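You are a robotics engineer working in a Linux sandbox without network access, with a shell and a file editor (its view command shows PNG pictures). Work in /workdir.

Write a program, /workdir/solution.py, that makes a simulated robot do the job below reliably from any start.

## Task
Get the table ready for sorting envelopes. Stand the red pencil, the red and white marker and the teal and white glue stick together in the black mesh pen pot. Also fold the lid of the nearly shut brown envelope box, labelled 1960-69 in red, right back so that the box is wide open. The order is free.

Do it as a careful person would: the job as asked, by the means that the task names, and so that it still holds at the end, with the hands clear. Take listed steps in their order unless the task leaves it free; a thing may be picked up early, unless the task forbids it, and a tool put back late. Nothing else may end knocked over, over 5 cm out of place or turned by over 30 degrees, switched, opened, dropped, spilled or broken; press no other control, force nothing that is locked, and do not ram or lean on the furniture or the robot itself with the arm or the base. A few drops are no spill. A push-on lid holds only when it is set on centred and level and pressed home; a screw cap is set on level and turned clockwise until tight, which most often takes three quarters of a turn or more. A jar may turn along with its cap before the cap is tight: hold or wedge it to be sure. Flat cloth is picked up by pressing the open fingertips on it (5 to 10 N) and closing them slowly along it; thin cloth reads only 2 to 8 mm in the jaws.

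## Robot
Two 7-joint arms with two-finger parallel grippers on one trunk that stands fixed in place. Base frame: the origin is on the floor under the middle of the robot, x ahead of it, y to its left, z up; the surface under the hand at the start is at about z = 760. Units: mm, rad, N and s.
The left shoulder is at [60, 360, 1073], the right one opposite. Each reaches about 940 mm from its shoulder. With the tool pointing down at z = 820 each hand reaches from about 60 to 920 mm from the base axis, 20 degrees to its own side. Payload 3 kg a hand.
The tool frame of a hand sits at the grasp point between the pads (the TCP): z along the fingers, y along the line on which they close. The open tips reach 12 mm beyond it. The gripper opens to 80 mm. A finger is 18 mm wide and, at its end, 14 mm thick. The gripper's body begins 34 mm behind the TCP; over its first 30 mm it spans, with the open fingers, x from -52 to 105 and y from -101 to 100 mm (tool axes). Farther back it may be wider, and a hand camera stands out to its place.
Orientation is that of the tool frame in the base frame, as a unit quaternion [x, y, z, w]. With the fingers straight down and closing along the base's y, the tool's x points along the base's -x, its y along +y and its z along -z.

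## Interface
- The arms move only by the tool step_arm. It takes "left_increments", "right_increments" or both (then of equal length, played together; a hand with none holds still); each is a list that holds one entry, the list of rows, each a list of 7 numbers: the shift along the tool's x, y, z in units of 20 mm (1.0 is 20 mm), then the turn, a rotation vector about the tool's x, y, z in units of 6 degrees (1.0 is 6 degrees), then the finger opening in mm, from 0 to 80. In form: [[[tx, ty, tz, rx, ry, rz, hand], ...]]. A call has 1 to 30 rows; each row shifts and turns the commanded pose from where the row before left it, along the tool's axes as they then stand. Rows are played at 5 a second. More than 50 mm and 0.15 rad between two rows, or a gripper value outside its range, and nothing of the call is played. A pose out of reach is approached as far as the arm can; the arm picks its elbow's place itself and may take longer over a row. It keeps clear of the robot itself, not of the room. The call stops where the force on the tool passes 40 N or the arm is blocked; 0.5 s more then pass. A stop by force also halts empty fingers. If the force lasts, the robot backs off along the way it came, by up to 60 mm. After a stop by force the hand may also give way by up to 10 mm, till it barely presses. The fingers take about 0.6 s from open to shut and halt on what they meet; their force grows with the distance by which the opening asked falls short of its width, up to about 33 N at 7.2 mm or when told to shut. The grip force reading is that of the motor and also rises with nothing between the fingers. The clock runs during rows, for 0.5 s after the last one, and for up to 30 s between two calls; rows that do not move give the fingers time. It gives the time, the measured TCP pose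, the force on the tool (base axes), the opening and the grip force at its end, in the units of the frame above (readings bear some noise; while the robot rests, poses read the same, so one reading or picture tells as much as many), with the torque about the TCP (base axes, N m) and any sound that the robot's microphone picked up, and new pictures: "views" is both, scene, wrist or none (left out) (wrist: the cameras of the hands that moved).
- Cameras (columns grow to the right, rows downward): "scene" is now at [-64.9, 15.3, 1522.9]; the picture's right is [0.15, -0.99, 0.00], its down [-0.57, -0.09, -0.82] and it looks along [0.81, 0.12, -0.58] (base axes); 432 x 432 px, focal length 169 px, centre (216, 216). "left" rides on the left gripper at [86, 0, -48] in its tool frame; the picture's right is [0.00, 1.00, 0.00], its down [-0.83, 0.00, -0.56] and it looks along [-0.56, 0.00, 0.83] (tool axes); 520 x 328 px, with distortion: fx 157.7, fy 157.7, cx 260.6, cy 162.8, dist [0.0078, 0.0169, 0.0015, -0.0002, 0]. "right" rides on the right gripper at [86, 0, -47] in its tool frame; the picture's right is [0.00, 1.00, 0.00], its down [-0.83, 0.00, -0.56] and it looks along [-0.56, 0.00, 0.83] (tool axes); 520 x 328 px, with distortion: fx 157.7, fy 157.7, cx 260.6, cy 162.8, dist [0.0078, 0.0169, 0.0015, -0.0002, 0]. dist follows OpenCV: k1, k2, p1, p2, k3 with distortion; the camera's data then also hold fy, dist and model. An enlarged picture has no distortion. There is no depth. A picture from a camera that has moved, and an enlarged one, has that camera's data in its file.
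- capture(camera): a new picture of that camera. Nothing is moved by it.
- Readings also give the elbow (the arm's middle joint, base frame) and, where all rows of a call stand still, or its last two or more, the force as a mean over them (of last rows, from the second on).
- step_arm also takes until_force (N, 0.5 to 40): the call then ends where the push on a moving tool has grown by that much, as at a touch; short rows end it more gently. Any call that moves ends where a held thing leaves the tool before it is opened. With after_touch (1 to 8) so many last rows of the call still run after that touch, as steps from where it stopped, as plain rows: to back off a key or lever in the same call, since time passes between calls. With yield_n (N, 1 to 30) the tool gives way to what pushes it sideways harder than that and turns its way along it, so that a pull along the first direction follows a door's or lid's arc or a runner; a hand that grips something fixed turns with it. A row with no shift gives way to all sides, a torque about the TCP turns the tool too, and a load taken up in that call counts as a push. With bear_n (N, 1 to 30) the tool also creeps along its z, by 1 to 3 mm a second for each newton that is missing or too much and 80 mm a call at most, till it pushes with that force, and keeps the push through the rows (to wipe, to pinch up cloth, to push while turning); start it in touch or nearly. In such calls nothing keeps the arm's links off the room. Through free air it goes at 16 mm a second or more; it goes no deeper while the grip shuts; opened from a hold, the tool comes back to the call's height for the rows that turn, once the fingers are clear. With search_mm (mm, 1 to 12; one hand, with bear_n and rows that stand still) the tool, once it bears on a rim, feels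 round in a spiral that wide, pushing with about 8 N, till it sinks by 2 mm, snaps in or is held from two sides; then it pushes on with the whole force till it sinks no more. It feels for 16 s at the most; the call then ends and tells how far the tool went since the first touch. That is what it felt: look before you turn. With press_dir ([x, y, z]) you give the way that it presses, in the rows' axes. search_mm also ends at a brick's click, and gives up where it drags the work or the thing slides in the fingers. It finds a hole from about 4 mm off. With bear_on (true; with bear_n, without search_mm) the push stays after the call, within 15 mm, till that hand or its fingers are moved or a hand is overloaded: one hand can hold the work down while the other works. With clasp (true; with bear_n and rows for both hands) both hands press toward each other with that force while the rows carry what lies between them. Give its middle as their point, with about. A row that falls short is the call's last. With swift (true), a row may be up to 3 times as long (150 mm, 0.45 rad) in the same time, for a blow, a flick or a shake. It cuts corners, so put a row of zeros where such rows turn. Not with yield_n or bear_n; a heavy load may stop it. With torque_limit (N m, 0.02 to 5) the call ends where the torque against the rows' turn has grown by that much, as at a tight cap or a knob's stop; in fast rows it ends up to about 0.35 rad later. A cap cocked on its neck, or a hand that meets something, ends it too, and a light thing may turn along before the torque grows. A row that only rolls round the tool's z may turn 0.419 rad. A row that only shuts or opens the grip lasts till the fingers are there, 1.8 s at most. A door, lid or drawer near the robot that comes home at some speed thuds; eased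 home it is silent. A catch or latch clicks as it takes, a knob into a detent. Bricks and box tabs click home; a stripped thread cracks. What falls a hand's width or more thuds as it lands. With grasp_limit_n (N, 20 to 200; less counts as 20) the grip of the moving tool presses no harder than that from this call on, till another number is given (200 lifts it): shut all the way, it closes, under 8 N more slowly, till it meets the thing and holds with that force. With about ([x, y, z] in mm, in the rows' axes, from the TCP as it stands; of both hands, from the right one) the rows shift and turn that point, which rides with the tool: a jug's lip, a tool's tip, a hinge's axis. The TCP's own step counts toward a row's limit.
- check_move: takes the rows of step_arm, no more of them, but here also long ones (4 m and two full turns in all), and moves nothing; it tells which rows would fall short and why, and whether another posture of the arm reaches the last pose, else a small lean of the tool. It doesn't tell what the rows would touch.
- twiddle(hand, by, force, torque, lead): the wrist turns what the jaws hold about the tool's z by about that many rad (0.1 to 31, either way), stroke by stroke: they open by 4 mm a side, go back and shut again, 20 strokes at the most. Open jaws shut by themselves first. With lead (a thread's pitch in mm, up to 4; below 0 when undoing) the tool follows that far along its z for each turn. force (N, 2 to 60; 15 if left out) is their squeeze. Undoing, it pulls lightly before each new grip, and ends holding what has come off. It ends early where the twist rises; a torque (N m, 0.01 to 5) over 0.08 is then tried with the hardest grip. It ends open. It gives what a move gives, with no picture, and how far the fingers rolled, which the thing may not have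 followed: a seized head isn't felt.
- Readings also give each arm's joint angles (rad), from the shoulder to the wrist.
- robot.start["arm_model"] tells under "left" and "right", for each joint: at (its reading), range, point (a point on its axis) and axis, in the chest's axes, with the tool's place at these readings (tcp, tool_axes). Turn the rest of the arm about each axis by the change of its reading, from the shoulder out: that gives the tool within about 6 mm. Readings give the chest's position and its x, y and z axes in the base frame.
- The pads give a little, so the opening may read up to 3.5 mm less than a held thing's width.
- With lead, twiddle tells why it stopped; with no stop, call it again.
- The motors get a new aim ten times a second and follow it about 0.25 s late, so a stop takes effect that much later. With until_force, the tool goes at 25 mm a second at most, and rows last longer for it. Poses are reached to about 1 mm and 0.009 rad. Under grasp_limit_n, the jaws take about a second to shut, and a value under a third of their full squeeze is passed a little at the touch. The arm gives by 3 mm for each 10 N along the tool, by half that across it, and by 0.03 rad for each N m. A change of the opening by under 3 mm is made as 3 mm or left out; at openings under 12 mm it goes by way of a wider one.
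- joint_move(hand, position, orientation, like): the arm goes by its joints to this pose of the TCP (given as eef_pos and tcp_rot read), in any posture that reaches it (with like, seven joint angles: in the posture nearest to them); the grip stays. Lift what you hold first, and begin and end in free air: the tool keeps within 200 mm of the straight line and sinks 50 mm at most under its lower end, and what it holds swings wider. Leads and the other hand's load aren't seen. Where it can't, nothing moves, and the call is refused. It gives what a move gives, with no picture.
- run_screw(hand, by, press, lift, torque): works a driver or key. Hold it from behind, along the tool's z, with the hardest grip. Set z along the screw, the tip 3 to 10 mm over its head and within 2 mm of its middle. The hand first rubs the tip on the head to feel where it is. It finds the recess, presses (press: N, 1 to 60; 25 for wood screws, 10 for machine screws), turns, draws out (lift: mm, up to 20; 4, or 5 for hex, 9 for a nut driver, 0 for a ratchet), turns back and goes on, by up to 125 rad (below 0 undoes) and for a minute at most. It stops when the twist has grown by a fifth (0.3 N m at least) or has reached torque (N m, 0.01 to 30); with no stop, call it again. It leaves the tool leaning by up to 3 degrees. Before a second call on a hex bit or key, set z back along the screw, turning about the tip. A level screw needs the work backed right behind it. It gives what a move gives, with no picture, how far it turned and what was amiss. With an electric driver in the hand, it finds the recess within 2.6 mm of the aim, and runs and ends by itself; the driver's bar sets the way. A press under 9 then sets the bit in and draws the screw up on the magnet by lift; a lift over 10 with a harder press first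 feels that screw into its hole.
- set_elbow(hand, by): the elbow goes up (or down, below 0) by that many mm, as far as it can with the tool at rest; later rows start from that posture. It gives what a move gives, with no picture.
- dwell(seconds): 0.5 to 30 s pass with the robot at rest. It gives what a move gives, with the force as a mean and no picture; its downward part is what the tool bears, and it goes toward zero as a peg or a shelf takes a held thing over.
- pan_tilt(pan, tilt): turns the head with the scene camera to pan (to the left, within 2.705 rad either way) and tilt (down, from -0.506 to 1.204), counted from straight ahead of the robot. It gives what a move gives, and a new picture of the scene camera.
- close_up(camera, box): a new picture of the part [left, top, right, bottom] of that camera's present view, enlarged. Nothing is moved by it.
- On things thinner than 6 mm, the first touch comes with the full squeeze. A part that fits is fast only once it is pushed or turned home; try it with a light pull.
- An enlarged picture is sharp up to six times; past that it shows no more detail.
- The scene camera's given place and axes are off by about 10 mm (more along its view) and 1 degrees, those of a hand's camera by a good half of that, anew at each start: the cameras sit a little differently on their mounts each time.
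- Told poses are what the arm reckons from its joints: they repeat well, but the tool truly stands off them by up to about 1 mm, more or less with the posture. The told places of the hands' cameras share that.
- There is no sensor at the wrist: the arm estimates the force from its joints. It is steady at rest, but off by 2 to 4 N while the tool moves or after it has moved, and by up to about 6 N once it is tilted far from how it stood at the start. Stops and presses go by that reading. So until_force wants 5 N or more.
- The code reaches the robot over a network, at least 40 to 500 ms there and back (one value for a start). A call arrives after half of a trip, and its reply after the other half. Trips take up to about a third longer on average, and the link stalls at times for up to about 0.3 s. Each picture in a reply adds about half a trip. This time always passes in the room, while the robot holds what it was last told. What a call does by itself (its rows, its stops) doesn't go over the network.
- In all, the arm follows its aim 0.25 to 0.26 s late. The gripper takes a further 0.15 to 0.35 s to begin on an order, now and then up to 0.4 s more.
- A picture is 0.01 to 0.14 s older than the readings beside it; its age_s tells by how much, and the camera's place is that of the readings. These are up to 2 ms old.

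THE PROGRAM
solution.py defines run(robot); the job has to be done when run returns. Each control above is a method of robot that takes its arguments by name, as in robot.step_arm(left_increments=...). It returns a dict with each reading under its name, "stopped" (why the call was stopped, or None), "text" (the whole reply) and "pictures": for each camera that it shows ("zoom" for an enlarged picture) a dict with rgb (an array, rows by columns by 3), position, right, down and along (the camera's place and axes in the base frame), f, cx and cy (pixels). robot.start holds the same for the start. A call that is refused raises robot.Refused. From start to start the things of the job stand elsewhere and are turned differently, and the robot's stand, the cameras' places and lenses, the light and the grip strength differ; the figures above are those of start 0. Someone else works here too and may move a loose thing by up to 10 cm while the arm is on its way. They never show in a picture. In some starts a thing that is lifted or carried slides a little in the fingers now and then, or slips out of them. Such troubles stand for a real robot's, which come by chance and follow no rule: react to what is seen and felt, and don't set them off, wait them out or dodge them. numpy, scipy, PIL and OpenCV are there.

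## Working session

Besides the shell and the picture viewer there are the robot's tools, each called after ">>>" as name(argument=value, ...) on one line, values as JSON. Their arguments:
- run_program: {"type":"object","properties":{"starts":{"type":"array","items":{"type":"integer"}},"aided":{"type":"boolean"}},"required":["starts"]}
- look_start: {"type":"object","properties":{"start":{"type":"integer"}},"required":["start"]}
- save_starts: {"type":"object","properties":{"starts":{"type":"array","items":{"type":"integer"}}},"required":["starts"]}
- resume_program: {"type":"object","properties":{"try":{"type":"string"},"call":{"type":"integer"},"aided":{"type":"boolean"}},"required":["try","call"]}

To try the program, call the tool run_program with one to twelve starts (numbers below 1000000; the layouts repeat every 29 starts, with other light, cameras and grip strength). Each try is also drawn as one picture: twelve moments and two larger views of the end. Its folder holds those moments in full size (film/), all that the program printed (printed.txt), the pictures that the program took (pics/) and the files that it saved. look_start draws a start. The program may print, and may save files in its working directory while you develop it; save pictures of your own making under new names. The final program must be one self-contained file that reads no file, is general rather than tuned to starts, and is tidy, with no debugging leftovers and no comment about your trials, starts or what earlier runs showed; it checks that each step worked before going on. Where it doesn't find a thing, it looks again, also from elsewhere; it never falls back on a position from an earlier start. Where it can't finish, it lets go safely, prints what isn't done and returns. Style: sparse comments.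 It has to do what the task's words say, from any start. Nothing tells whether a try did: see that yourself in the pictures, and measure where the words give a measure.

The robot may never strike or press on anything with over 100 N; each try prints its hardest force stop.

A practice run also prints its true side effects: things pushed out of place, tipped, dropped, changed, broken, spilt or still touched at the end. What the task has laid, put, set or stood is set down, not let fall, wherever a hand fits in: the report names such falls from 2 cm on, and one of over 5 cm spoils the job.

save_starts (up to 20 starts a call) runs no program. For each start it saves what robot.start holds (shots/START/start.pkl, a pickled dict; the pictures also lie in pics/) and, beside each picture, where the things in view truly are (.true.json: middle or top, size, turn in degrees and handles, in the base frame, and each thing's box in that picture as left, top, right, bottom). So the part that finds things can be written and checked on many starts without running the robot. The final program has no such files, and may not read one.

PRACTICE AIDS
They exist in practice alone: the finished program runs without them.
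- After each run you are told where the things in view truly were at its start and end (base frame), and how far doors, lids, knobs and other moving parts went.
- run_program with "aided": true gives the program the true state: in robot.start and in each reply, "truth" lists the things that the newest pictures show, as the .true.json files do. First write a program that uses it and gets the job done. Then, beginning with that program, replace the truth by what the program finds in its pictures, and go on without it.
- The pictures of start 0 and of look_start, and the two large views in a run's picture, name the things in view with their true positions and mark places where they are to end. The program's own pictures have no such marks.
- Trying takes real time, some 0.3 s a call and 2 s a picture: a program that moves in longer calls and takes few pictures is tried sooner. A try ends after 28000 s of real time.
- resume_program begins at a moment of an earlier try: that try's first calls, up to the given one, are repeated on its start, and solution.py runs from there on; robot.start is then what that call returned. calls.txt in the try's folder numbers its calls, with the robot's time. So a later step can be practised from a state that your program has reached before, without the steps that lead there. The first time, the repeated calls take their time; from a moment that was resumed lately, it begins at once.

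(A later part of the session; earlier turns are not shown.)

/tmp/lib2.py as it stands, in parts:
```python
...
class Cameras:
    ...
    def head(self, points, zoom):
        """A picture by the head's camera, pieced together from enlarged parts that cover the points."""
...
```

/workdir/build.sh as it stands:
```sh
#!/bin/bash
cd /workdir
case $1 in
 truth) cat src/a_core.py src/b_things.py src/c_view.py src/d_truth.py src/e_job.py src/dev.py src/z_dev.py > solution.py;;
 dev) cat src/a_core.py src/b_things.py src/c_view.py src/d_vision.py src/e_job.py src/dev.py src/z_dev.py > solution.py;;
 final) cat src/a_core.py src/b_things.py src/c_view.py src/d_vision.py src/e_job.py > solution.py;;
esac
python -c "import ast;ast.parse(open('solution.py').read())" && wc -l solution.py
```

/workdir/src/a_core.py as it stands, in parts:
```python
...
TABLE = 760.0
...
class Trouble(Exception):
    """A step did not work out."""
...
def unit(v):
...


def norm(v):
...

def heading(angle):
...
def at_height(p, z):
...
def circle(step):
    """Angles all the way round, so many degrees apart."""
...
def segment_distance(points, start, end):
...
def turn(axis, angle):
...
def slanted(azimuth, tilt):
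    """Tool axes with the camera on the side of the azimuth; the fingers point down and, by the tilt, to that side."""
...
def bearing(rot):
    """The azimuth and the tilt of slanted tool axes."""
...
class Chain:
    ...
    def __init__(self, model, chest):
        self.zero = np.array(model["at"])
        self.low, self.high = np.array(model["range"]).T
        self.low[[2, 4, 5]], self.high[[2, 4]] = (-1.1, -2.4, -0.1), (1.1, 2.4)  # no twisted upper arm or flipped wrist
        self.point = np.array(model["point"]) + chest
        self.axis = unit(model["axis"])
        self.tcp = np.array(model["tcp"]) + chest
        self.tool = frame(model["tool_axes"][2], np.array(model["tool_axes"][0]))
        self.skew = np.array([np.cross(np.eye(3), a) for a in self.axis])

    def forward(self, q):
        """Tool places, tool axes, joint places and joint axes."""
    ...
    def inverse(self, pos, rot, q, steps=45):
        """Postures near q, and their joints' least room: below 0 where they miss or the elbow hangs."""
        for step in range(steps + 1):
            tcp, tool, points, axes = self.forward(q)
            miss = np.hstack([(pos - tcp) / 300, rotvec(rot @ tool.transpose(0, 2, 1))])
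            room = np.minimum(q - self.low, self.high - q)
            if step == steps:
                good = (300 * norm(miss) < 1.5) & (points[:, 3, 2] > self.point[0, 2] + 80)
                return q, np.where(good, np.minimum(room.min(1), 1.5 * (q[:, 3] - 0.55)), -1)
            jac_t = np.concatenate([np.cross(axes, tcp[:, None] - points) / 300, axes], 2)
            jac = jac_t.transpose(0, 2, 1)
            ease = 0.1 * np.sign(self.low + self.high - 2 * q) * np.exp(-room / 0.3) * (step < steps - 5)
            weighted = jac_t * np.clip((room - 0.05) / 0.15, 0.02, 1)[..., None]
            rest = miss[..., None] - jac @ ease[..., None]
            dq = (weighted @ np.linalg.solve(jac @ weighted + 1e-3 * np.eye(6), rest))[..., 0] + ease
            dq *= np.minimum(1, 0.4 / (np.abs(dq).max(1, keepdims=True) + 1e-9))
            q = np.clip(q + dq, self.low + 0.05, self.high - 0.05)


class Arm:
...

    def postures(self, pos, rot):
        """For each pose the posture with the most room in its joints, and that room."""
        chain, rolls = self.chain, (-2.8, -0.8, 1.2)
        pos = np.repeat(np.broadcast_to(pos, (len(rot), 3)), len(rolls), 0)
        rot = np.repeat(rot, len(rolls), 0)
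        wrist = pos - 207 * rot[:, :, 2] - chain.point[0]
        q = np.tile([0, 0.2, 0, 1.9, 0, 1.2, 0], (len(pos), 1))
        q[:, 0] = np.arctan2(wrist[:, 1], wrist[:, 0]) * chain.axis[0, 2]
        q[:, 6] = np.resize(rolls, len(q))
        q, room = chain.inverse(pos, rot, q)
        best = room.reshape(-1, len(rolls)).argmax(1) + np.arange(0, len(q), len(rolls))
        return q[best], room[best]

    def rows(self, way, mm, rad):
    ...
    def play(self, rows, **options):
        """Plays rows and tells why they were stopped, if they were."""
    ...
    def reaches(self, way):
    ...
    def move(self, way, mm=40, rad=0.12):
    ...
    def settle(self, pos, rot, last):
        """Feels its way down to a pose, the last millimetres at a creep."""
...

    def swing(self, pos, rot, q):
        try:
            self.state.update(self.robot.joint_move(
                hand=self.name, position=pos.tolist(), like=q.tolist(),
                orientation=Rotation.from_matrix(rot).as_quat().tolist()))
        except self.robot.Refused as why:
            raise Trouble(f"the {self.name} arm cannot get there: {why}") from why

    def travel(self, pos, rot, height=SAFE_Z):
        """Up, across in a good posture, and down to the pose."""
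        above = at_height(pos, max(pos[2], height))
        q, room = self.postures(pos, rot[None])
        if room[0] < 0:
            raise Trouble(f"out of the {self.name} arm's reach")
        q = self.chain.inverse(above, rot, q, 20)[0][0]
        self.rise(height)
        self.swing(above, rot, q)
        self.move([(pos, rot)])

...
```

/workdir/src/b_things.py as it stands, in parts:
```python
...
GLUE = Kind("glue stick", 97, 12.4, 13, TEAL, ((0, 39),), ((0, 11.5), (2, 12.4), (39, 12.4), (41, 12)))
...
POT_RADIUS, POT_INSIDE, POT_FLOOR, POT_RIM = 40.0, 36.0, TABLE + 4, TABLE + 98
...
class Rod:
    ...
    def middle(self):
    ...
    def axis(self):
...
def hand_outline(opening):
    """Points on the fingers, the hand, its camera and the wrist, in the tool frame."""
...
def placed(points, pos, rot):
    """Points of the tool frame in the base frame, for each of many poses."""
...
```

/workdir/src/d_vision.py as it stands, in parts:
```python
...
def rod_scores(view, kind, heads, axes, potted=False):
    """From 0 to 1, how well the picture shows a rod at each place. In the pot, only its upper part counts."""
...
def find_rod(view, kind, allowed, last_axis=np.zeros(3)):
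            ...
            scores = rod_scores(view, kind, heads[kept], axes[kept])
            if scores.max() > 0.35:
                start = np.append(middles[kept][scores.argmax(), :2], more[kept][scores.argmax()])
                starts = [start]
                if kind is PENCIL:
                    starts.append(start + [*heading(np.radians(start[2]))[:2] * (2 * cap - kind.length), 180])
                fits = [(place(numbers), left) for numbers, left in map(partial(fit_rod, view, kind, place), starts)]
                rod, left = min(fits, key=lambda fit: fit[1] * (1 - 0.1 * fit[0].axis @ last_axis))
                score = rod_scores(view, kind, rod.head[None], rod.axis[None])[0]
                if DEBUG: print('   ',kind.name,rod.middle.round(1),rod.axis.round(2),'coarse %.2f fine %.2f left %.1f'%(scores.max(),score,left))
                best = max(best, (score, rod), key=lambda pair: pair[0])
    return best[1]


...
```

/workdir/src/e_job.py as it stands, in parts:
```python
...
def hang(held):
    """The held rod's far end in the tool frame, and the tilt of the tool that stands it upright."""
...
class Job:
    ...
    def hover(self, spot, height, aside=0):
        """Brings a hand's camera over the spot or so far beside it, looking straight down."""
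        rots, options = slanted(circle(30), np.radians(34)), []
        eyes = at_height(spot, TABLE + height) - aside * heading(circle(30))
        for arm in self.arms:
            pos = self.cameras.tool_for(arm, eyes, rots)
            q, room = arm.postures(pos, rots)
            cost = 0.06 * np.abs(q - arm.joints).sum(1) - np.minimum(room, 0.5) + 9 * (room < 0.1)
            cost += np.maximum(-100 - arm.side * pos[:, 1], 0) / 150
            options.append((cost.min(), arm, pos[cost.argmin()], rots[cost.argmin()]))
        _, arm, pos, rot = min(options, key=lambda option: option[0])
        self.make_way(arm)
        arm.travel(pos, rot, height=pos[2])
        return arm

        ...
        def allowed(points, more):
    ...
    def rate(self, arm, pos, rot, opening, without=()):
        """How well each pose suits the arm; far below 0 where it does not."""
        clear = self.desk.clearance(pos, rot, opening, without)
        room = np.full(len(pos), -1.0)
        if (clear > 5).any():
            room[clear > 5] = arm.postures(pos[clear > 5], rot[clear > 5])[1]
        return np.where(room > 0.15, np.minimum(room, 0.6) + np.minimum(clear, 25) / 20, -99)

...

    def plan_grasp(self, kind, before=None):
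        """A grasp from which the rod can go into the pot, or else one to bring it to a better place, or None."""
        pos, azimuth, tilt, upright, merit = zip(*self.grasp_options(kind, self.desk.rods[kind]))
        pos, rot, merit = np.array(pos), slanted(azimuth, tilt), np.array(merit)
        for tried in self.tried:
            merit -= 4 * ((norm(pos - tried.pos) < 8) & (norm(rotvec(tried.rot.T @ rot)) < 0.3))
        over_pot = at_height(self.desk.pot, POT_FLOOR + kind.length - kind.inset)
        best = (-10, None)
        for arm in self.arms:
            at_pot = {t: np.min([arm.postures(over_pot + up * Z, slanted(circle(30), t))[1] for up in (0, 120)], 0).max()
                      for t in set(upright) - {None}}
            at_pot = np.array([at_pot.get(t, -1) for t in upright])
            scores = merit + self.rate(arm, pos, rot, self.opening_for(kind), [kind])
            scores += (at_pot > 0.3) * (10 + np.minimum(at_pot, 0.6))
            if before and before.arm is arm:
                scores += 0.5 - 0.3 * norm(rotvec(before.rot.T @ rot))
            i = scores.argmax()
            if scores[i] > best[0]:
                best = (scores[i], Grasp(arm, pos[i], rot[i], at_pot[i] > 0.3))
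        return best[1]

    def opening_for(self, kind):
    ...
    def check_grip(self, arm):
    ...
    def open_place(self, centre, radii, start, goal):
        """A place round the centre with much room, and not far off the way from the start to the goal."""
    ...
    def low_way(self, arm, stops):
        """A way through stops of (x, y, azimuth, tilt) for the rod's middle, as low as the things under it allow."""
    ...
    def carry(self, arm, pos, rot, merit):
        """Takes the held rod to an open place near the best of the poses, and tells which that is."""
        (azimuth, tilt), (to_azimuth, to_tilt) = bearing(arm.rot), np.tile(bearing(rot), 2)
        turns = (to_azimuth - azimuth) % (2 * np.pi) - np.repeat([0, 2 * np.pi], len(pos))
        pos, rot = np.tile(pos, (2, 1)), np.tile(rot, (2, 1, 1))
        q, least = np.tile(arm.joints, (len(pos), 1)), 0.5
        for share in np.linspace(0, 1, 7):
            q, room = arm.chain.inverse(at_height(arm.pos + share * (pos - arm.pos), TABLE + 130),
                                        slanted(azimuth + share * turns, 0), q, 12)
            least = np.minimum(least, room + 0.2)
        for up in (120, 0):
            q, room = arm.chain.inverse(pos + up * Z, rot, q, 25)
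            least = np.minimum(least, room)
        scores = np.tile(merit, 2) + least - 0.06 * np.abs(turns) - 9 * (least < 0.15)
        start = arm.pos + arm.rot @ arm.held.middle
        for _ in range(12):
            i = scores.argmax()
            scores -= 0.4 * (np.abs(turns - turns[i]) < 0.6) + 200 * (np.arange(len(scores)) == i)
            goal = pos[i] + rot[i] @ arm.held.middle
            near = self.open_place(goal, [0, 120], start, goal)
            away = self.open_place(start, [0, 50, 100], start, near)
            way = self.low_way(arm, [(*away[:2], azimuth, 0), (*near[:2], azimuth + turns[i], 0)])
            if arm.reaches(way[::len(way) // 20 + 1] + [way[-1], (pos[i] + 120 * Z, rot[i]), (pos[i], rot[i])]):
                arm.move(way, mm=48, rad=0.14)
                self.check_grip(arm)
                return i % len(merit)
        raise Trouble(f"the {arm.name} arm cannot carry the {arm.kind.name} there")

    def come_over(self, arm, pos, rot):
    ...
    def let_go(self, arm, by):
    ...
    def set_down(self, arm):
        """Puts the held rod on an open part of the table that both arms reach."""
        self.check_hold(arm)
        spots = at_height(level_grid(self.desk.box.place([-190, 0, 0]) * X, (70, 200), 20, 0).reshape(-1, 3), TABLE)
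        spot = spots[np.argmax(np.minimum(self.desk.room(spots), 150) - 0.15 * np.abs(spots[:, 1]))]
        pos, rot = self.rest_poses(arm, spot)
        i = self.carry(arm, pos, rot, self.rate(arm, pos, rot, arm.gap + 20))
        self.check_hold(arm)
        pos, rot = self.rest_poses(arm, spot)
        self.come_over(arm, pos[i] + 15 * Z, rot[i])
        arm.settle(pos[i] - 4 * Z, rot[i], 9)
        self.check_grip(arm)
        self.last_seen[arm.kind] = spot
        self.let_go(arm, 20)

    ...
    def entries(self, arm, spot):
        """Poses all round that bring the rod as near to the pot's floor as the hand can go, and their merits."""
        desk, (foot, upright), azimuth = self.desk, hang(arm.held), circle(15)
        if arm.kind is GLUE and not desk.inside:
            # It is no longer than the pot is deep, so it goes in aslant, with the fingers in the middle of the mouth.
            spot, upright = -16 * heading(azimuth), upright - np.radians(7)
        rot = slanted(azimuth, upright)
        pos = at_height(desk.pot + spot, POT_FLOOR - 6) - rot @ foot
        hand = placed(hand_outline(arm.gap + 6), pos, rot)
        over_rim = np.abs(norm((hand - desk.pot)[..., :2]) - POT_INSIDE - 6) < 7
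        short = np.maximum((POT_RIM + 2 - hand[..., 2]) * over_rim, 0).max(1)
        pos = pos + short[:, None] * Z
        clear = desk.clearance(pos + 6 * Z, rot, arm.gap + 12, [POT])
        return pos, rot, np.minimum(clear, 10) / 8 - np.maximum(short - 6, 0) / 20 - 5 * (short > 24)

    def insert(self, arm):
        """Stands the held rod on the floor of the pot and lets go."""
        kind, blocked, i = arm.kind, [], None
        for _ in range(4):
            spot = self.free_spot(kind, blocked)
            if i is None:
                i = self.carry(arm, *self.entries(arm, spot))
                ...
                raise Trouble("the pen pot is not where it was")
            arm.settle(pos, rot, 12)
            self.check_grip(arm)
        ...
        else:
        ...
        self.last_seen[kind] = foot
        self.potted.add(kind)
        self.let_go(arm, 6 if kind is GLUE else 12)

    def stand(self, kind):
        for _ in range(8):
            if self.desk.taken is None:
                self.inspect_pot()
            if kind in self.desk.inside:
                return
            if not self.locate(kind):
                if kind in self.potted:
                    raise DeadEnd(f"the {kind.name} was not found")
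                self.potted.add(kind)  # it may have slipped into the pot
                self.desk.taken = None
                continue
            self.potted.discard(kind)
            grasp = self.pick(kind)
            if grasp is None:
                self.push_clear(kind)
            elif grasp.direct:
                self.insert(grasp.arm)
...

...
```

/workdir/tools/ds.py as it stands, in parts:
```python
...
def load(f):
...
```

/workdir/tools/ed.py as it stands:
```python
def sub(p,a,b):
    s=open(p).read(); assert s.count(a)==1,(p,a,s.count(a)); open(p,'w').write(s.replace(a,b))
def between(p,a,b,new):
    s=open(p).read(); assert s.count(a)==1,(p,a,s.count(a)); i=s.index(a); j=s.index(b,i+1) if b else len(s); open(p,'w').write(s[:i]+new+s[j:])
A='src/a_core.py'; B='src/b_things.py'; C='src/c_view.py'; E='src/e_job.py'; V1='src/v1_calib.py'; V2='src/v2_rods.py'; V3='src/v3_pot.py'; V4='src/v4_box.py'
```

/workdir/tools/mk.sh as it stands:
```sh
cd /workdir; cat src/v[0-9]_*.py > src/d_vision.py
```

```bash
cd /workdir && cat > /tmp/t1.py <<'EOF'
import sys,types,pickle,time,json,glob,numpy as np
src=''.join(open('src/'+f).read() for f in ['a_core.py','b_things.py','c_view.py','d_vision.py','e_job.py'])
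L=types.ModuleType('lib'); sys.modules['lib']=L; exec(compile(src,'/tmp/lib2.py','exec'),L.__dict__)
np.set_printoptions(precision=2,suppress=True,linewidth=200)
class R: pass
r=R(); r.start=pickle.load(open('shots/27/start.pkl','rb')); job=L.Job(r)
for pot in ([383,-407],[494,-225],[296,6],[576,-11],[402,-514],[331,-189]):
  for kind,t in((L.PENCIL,-46),(L.GLUE,-7)):
    for arm in job.arms:
        over=np.array([*pot,L.POT_FLOOR+kind.length-kind.inset])
        print(pot,kind.name[:4],arm.name[0],np.min([arm.postures(over+up*L.Z,L.slanted(L.circle(30),np.radians(t)))[1] for up in(0,120)],0))
for arm in job.arms: print(arm.name,arm.postures(np.array([513,-26,776.]),L.slanted(np.radians([6,30,60,90,120,150,180,-30,-60,-90]),np.radians(44)))[1])
# distances from the other shoulder
res=[]
for run in sorted(glob.glob('runs/01[4-7]_*')):
    log=pickle.load(open(run+'/log.pk','rb'))
    for arm in job.arms:
        q=np.array([l[3][arm.name+'_joint angles'] for l in log]); tcp,tool,pts,_=arm.chain.forward(q)
        for name,sh in(('other',[60,-360*arm.side]),('own',[60,360*arm.side]),('trunk',[0,0])):
            d=L.norm(pts[:,4:,:2]-sh).min(1); i=d.argmin(); res.append((name,round(d[i]),run[5:],arm.name,log[i][0],pts[i,5].round(),tcp[i].round()))
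for name in('other','own','trunk'):
    for x in sorted([x for x in res if x[0]==name],key=lambda x:x[1])[:7]: print(*x)
EOF
python /tmp/t1.py
```

```text
[383, -407] penc l [-1.   -1.    0.77  0.44  0.23  0.56 -1.   -1.   -1.   -1.   -1.   -1.  ]
[383, -407] penc r [ 0.43  0.16  0.07 -1.   -1.   -1.   -1.   -1.    0.12  0.32  0.5   0.62]
[383, -407] glue l [-1. -1. -1. -1. -1. -1. -1. -1. -1. -1. -1. -1.]
[383, -407] glue r [0.16 0.13 0.11 0.09 0.07 0.07 0.06 0.07 0.08 0.11 0.14 0.16]
[494, -225] penc l [-1.    0.78  1.02  0.56  0.2   0.26  0.37  0.21 -1.   -1.   -1.   -1.  ]
[494, -225] penc r [ 0.71  0.4   0.12 -1.   -1.   -1.   -1.   -1.    0.35  0.52  0.74  0.94]
[494, -225] glue l [0.86 0.89 0.93 0.86 0.82 0.82 0.89 0.63 0.2  0.14 0.49 0.83]
[494, -225] glue r [ 0.57  0.31 -1.    0.11  0.47  0.42  0.35  0.35  0.41  0.47  0.51  0.55]
[296, 6] penc l [ 0.8   0.58  0.38  0.24 -1.    0.05 -1.   -1.   -1.    0.17  0.49  0.76]
[296, 6] penc r [ 0.83  0.78  0.5   0.18 -1.   -1.   -1.   -1.   -1.    0.26  0.4   0.6 ]
[296, 6] glue l [0.44 0.41 0.37 0.34 0.3  0.33 0.36 0.31 0.11 0.13 0.45 0.47]
[296, 6] glue r [0.47 0.5  0.46 0.12 0.11 0.32 0.39 0.35 0.32 0.36 0.4  0.44]
[576, -11] penc l [ 0.35  1.    1.07  0.79  0.38  0.13  0.11  0.17  0.14  0.05 -1.   -1.  ]
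[576, -11] penc r [ 0.55 -1.    0.17  0.05  0.14  0.16  0.05  0.12  0.41  0.81  1.07  1.03]
[576, -11] glue l [0.95 0.88 0.8  0.71 0.65 0.63 0.65 0.73 0.38 0.13 0.24 0.65]
[576, -11] glue r [0.93 0.62 0.21 0.14 0.39 0.7  0.62 0.6  0.63 0.69 0.78 0.87]
[402, -514] penc l [-1. -1. -1. -1. -1. -1. -1. -1. -1. -1. -1. -1.]
[402, -514] penc r [ 0.26  0.07 -1.   -1.    0.05 -1.    0.06  0.18  0.36  0.57  0.74  0.57]
[402, -514] glue l [-1. -1. -1. -1. -1. -1. -1. -1. -1. -1. -1. -1.]
[402, -514] glue r [ 0.18 -1.    0.1   0.22  0.18  0.16  0.17  0.2   0.24  0.27  0.3   0.31]
[331, -189] penc l [ 1.06  1.07  0.81  0.41  0.11 -1.    0.15  0.12 -1.    0.2  -0.04  0.72]
[331, -189] penc r [ 0.57  0.53  0.25  0.11  0.07 -1.   -1.   -1.   -1.    0.05  0.23  0.43]
[331, -189] glue l [0.85 0.76 0.67 0.61 0.58 0.6  0.68 0.39 0.13 0.2  0.62 0.91]
[331, -189] glue r [ 0.13  0.14  0.14 -1.    0.08  0.07  0.06 -1.    0.06  0.07  0.08  0.11]
left [ 0.59  0.9   0.95  0.8   0.68 -1.    0.76 -1.    0.05  0.69]
right [ 0.21 -1.    0.07  0.73  1.01  0.96  0.84  0.85  1.03  0.91]
other 221 015_start5 right 70 [ 244.  238. 1252.] [ 363.  264. 1063.]
other 228 015_start7 left 115 [ 178. -118. 1253.] [ 283. -204. 1074.]
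other 241 016_start16 right 150 [ 275.  251. 1234.] [ 418.  249. 1061.]
other 245 017_start15 right 52 [ 289.  275. 1240.] [ 394.  360. 1060.]
other 246 015_start1 left 82 [ 218. -146. 1253.] [ 326. -233. 1076.]
other 246 015_start8 left 116 [ 192. -107. 1251.] [ 298. -195. 1073.]
other 252 017_start24 right 132 [ 242.  186. 1226.] [ 381.  249. 1061.]
own 212 017_start26 right 138 [ 262. -424. 1100.] [ 339. -381.  893.]
own 222 016_start22 right 262 [ 263. -272. 1012.] [ 365. -445.  910.]
own 229 017_start22 right 146 [ 285. -315. 1068.] [ 371. -302.  861.]
own 235 014_start0 right 155 [ 220. -188. 1133.] [ 397. -232. 1000.]
own 247 016_start19 right 149 [ 288. -266. 1104.] [ 363. -222.  896.]
own 272 017_start11 right 161 [ 312. -461. 1003.] [ 518. -458.  911.]
own 278 016_start18 right 136 [ 331. -422. 1199.] [ 516. -443. 1073.]
trunk 76 017_start7 left 100 [  71.   27. 1266.] [ 167.    3. 1064.]
trunk 87 016_start8 right 100 [  86.    7. 1266.] [ 183.   32. 1064.]
trunk 88 017_start24 right 96 [  88.   -3. 1265.] [ 185.   23. 1064.]
trunk 112 017_start15 right 100 [ 111.  -17. 1263.] [ 212.    9. 1063.]
trunk 123 017_start2 left 103 [ 112.  -50. 1264.] [ 211.  -75. 1063.]
trunk 139 017_start11 right 109 [ 135.  -32. 1261.] [ 240.   -6. 1063.]
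trunk 141 016_start21 right 103 [ 140.   18. 1261.] [ 244.   44. 1063.]
```

```bash
cd /workdir && cat > /tmp/e4.py <<'EOF'
import sys; sys.path.insert(0,'tools')
from ed import *
sub(A,'''                return q, np.where(good, np.minimum(room.min(1), 1.5 * (q[:, 3] - 0.55)), -1)
''','''                free = (segment_distance(points[:, 5], *self.other_shoulder) - 235) / 100
                return q, np.where(good, np.min([room.min(1), 1.5 * (q[:, 3] - 0.55), free], 0), -1)
''')
sub(A,'''        self.axis = unit(model["axis"])
''','''        self.other_shoulder = [at_height(self.point[0] * [1, -1, 0], z) for z in (0, chest[2] + 30)]
        self.axis = unit(model["axis"])
''')
sub(A,'"""Postures near q, and their joints\' least room: below 0 where they miss or the elbow hangs."""','"""Postures near q, and the least room they leave: below 0 where they miss or the elbow hangs."""')
between(A,'    def swing(self, pos, rot, q):','    def travel','''    def swing(self, pos, rot, q):
        for _ in range(3):
            with suppress(self.robot.Refused):
                return self.state.update(self.robot.joint_move(
                    hand=self.name, position=pos.tolist(), like=q.tolist(),
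                    orientation=Rotation.from_matrix(rot).as_quat().tolist()))
        raise Trouble(f"the {self.name} arm found no way")

''')
sub(A,'''    def postures(self, pos, rot):''','''    def across(self, pos):
        """How far, in tenths of a metre, the places lie beyond the middle part of the table, on the other arm's side."""
        return np.maximum(-self.side * pos[..., 1] - 100, 0) / 100

    def postures(self, pos, rot):''')
sub(E,'''            cost = 0.06 * np.abs(q - arm.joints).sum(1) - np.minimum(room, 0.5) + 9 * (room < 0.1)
            cost += np.maximum(-100 - arm.side * pos[:, 1], 0) / 150
''','''            cost = 0.06 * np.abs(q - arm.joints).sum(1) + arm.across(pos) - np.minimum(room, 0.5) + 9 * (room < 0.1)
''')
sub(E,'np.minimum(room, 0.6) + np.minimum(clear, 25) / 20, -99)','2 * np.minimum(room, 0.5) + np.minimum(clear, 25) / 20 - 0.4 * arm.across(pos), -99)')
between(E,'        over_pot = at_height(self.desk.pot','            if before and before.arm is arm','''        best = (-10, None)
        for arm in self.arms:
            at_pot = {t: self.room_at_pot(arm, kind, t) for t in set(upright) - {None}}
            at_pot = np.array([at_pot.get(t, -1) for t in upright])
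            scores = merit + self.rate(arm, pos, rot, self.opening_for(kind), [kind])
            scores += (at_pot > 0.25) * (10 + 2 * np.minimum(at_pot, 0.5) - 0.4 * arm.across(self.desk.pot))
''')
sub(E,'at_pot[i] > 0.3))','at_pot[i] > 0.25))')
sub(E,'''    def plan_grasp(self''','''    def room_at_pot(self, arm, kind, tilt):
        """The room that the arm has with the rod in the pot and over it, on the second best side."""
        low, rot = at_height(self.desk.pot, POT_FLOOR + kind.length - kind.inset), slanted(circle(30), tilt)
        return np.sort(np.minimum(arm.postures(low, rot)[1], arm.postures(low + 120 * Z, rot)[1]))[-2]

    def plan_grasp(self''')
between(E,'        q, least = np.tile(arm.joints, (len(pos), 1)), 0.5','        raise Trouble(f"the {arm.name} arm cannot carry','''        q, least = np.tile(arm.joints, (len(pos), 1)), 0.5
        for share in np.linspace(0, 1, 7):
            q, room = arm.chain.inverse(at_height(arm.pos + share * (pos - arm.pos), TABLE + 130),
                                        slanted(azimuth + share * turns, share ** 2 * to_tilt), q, 12)
            least = np.minimum(least, room + 0.2)
        for up in (120, 0):
            q, room = arm.chain.inverse(pos + up * Z, rot, q, 25)
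            least = np.minimum(least, room)
        scores = np.tile(merit, 2) + least - 0.06 * np.abs(turns) - 9 * (least < 0.15)
        start = arm.pos + arm.rot @ arm.held.middle
        for _ in range(12):
            i = scores.argmax()
            scores -= 0.4 * (np.abs(turns - turns[i]) < 0.6) + 200 * (np.arange(len(scores)) == i)
            goal = pos[i] + rot[i] @ arm.held.middle
            near = self.open_place(goal, [0, 120], start, goal)
            away = self.open_place(start, [0, 50, 100], start, near)
            for tilt in (0, to_tilt[i]):
                way = self.low_way(arm, [(*away[:2], azimuth, 0), (*near[:2], azimuth + turns[i], tilt)])
                if arm.reaches(way[::len(way) // 20 + 1] + [way[-1], (pos[i] + 120 * Z, rot[i]), (pos[i], rot[i])]):
                    arm.move(way, mm=48, rad=0.14)
                    self.check_grip(arm)
                    return i % len(merit)
''')
sub(E,'(azimuth, tilt), (to_azimuth, to_tilt) = bearing(arm.rot), np.tile(bearing(rot), 2)','azimuth, (to_azimuth, to_tilt) = bearing(arm.rot)[0], np.tile(bearing(rot), 2)')
sub(E,'''"""Puts the held rod on an open part of the table that both arms reach."""''','''"""Puts the held rod on an open part of the table, if it can crosswise, where each arm reaches an end."""''')
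sub(E,'self.rate(arm, pos, rot, arm.gap + 20))','self.rate(arm, pos, rot, arm.gap + 20) + np.abs(rot[:, 0, 1]))')
between(E,'        desk, (foot, upright), azimuth = self.desk, hang(arm.held), circle(15)','        hand = placed(hand_outline(arm.gap + 6)','''        desk, (foot, upright), azimuth = self.desk, hang(arm.held), circle(15)
        rot = slanted(azimuth, upright)
        if arm.kind is GLUE and not desk.inside:
            # It is no longer than the pot is deep, so it goes in aslant, with the fingers in the middle of the mouth.
            rot = slanted(azimuth, upright - np.radians(7))
            spot = at_height(rot @ foot, 0) - 5 * heading(azimuth)
        pos = at_height(desk.pot + spot, POT_FLOOR - 6) - rot @ foot
''')
between(E,'            arm.settle(pos, rot, 12)','    def stand(self','''            self.potted.add(kind)
            arm.settle(pos, rot, 12)
            self.check_grip(arm)
            foot = arm.pos + arm.rot @ foot
            if foot[2] < POT_FLOOR + 20:
                break
            blocked.append(foot)
            arm.move([(above, rot)], mm=20)
            self.potted.remove(kind)
        else:
            raise Trouble(f"the {kind.name} would not go into the pot")
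        if kind is not GLUE and norm(spot) > 5:
            lean = turn(np.cross(Z, spot), np.arctan2(max(POT_INSIDE - 3 - kind.radius - norm(spot), 0), 94))
            to_rim = [(foot + 1.5 * Z + lean @ (arm.pos - foot), lean @ arm.rot)]
            if arm.reaches(to_rim):
                arm.play(arm.rows(to_rim, 4, 0.03))
        self.last_seen[kind] = foot
        self.let_go(arm, 6 if kind is GLUE else 12)

''')
sub(V2,'''                score = rod_scores(view, kind, rod.head[None], rod.axis[None])[0]
''','''                score = rod_scores(view, kind, rod.head[None], rod.axis[None])[0] * allowed(rod.middle[None], 5)[0]
''')
EOF
python /tmp/e4.py; sh tools/mk.sh; ./build.sh dev; python tools/tplan.py; cat >> /tmp/t1.py <<'EOF'
print()
res=[]
for run in sorted(glob.glob('runs/01[4-7]_*')):
    log=pickle.load(open(run+'/log.pk','rb'))
    for arm in job.arms:
        q=np.array([l[3][arm.name+'_joint angles'] for l in log]); tcp,tool,pts,_=arm.chain.forward(q)
        d=L.segment_distance(pts[:,5],*arm.chain.other_shoulder); i=d.argmin(); res.append((round(d[i]),run[5:],arm.name,log[i][0],pts[i,5].round(),tcp[i].round()))
for x in sorted(res,key=lambda x:x[0])[:10]: print(*x)
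EOF
python /tmp/t1.py | tail -10
```

```text
1514 solution.py
0 0.80 | 0.66 | 0.95 | lD t0 0.47 q5 0.1 q6 0.4 | rD t44 0.88 q5 -0.3 q6 1.4 | lD t44 0.54 q5 -1.1 q6 0.8
1 0.83 | 0.74 | 0.91 | lD t0 0.57 q5 -0.1 q6 0.5 | rD t44 0.99 q5 -0.4 q6 1.3 | rD t44 0.72 q5 -0.8 q6 1.2
2 0.83 | 0.74 | 0.91 | lD t0 0.65 q5 0.2 q6 0.5 | rD t44 0.92 q5 -0.0 q6 1.5 | NONE
3 0.78 | 0.79 | 0.95 | lD t0 0.72 q5 0.1 q6 0.6 | rD t26 0.83 q5 -0.5 q6 0.8 | lD t44 0.78 q5 -0.7 q6 1.0
4 0.87 | 0.57 | 0.90 | lD t-25 0.40 q5 0.0 q6 0.9 | rD t44 0.85 q5 1.4 q6 0.8 | rD t44 0.59 q5 -1.4 q6 0.5
5 0.91 | 0.85 | 0.81 | rD t25 0.58 q5 -0.8 q6 0.5 | rD t35 0.23 q5 2.2 q6 0.3 | rD t44 0.73 q5 -0.5 q6 1.4
6 0.83 | 0.74 | 0.91 | lD t0 0.57 q5 0.1 q6 0.5 | rD t44 1.07 q5 -0.4 q6 1.2 | rD t44 0.90 q5 -1.1 q6 0.9
7 0.77 | 0.79 | 0.95 | lD t0 0.21 q5 -0.0 q6 0.3 | rD t35 1.05 q5 -0.4 q6 1.1 | lD t44 0.63 q5 -0.6 q6 1.0
8 0.78 | 0.79 | 0.95 | lD t0 0.33 q5 -0.0 q6 0.3 | rD t44 0.47 q5 -1.4 q6 0.8 | r relay t0 0.42 q5 -0.5 q6 0.3
9 0.87 | 0.57 | 0.89 | rD t0 0.92 q5 -0.1 q6 0.8 | rD t44 0.98 q5 -1.1 q6 0.9 | rD t44 0.63 q5 1.5 q6 0.5
10 0.83 | 0.74 | 0.91 | rD t0 0.83 q5 0.0 q6 0.9 | rD t44 0.73 q5 1.0 q6 0.9 | lD t44 1.02 q5 -1.0 q6 1.0
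11 0.89 | 0.66 | 0.85 | rD t0 0.78 q5 -0.1 q6 0.7 | rD t44 0.91 q5 -0.6 q6 1.1 | rD t44 0.25 q5 2.2 q6 0.4
12 0.74 | 0.73 | 1.00 | rD t0 0.61 q5 -0.1 q6 1.1 | rD t44 0.91 q5 -0.6 q6 1.2 | lD t26 0.56 q5 -1.1 q6 0.5
13 0.89 | 0.66 | 0.85 | lD t0 0.27 q5 0.0 q6 0.3 | lD t44 0.57 q5 1.8 q6 0.5 | rD t44 0.87 q5 -0.4 q6 1.4
14 0.83 | 0.74 | 0.91 | lD t0 0.64 q5 0.2 q6 0.5 | rD t44 0.78 q5 1.5 q6 0.7 | lD t44 0.94 q5 -0.1 q6 1.2
15 0.83 | 0.73 | 0.91 | lD t-25 0.41 q5 -0.0 q6 0.9 | lD t44 0.81 q5 -1.1 q6 0.8 | lD t44 0.87 q5 -0.5 q6 1.1
16 0.83 | 0.74 | 0.91 | lD t0 0.62 q5 0.2 q6 0.5 | rD t44 0.91 q5 -0.5 q6 1.3 | rD t44 0.51 q5 -0.9 q6 1.1
17 0.89 | 0.66 | 0.85 | rD t0 0.75 q5 -0.1 q6 0.7 | rD t44 0.93 q5 -0.9 q6 1.0 | rD t44 1.00 q5 -1.0 q6 1.0
18 0.93 | 0.73 | 0.81 | rD t0 0.85 q5 -0.1 q6 0.8 | rD t44 0.94 q5 0.1 q6 1.4 | rD t44 0.74 q5 -0.8 q6 1.2
19 0.82 | 0.83 | 0.91 | lD t0 0.44 q5 -0.1 q6 0.4 | rD t26 0.29 q5 -2.0 q6 0.2 | rD t44 0.83 q5 -1.4 q6 0.7
20 0.83 | 0.74 | 0.91 | rD t0 0.50 q5 -0.1 q6 0.9 | rD t44 0.84 q5 -0.2 q6 1.5 | r relay t-0 0.53 q5 0.3 q6 0.4
21 0.80 | 0.66 | 0.95 | lD t0 0.41 q5 0.1 q6 0.4 | rD t44 1.07 q5 -0.5 q6 1.2 | lD t44 1.01 q5 -1.1 q6 0.9
22 0.87 | 0.80 | 0.87 | rD t25 0.63 q5 -1.0 q6 0.5 | rD t44 0.95 q5 0.2 q6 1.4 | rD t26 0.20 q5 -2.2 q6 0.3
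23 0.80 | 0.66 | 0.95 | rD t0 0.63 q5 -0.1 q6 0.5 | rD t44 0.62 q5 -1.7 q6 0.5 | rD t44 0.59 q5 -1.5 q6 0.5
24 0.80 | 0.66 | 0.95 | rD t0 0.65 q5 -0.1 q6 0.5 | rD t44 0.92 q5 -0.5 q6 1.2 | rD t35 0.50 q5 -1.0 q6 0.8
25 0.89 | 0.66 | 0.85 | lD t0 0.60 q5 0.1 q6 0.5 | rD t44 0.81 q5 1.4 q6 0.7 | l relay t0 0.61 q5 -0.2 q6 0.5
26 0.82 | 0.83 | 0.91 | rD t-25 0.54 q5 -0.3 q6 0.4 | rD t35 0.75 q5 -0.3 q6 1.0 | rD t44 0.76 q5 -1.0 q6 0.9
27 0.89 | 0.66 | 0.85 | rD t-25 0.84 q5 0.4 q6 0.9 | rD t44 0.51 q5 1.9 q6 0.6 | rD t35 0.38 q5 -2.0 q6 0.3
28 0.87 | 0.80 | 0.87 | rD t0 0.70 q5 -0.1 q6 0.6 | rD t44 0.95 q5 -0.3 q6 1.4 | rD t44 1.02 q5 -0.1 q6 1.3
259 016_start16 right 151 [ 297.  254. 1056.] [418. 250. 866.]
259 017_start24 right 133 [ 250.  188. 1144.] [380. 249. 971.]
261 017_start28 left 221 [ 237. -168. 1069.] [ 313. -107.  866.]
266 015_start5 right 70 [ 244.  238. 1252.] [ 363.  264. 1063.]
266 017_start15 right 53 [ 310.  272. 1119.] [394. 360. 929.]
273 015_start5 left 219 [ 247. -161. 1029.] [ 365. -312.  911.]
279 016_start20 left 254 [ 293. -207. 1039.] [ 466. -289.  920.]
284 016_start20 right 55 [ 311.  228. 1085.] [343. 310. 878.]
296 017_start12 right 60 [ 342.  270. 1050.] [377. 350. 842.]
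302 016_start19 left 66 [ 338. -243. 1071.] [ 353. -328.  863.]
```

```bash
cd /workdir && sed -i 's/\*self.other_shoulder) - 235)/*self.other_shoulder) - 243)/' src/a_core.py && ./build.sh dev
```

```text
1514 solution.py
```

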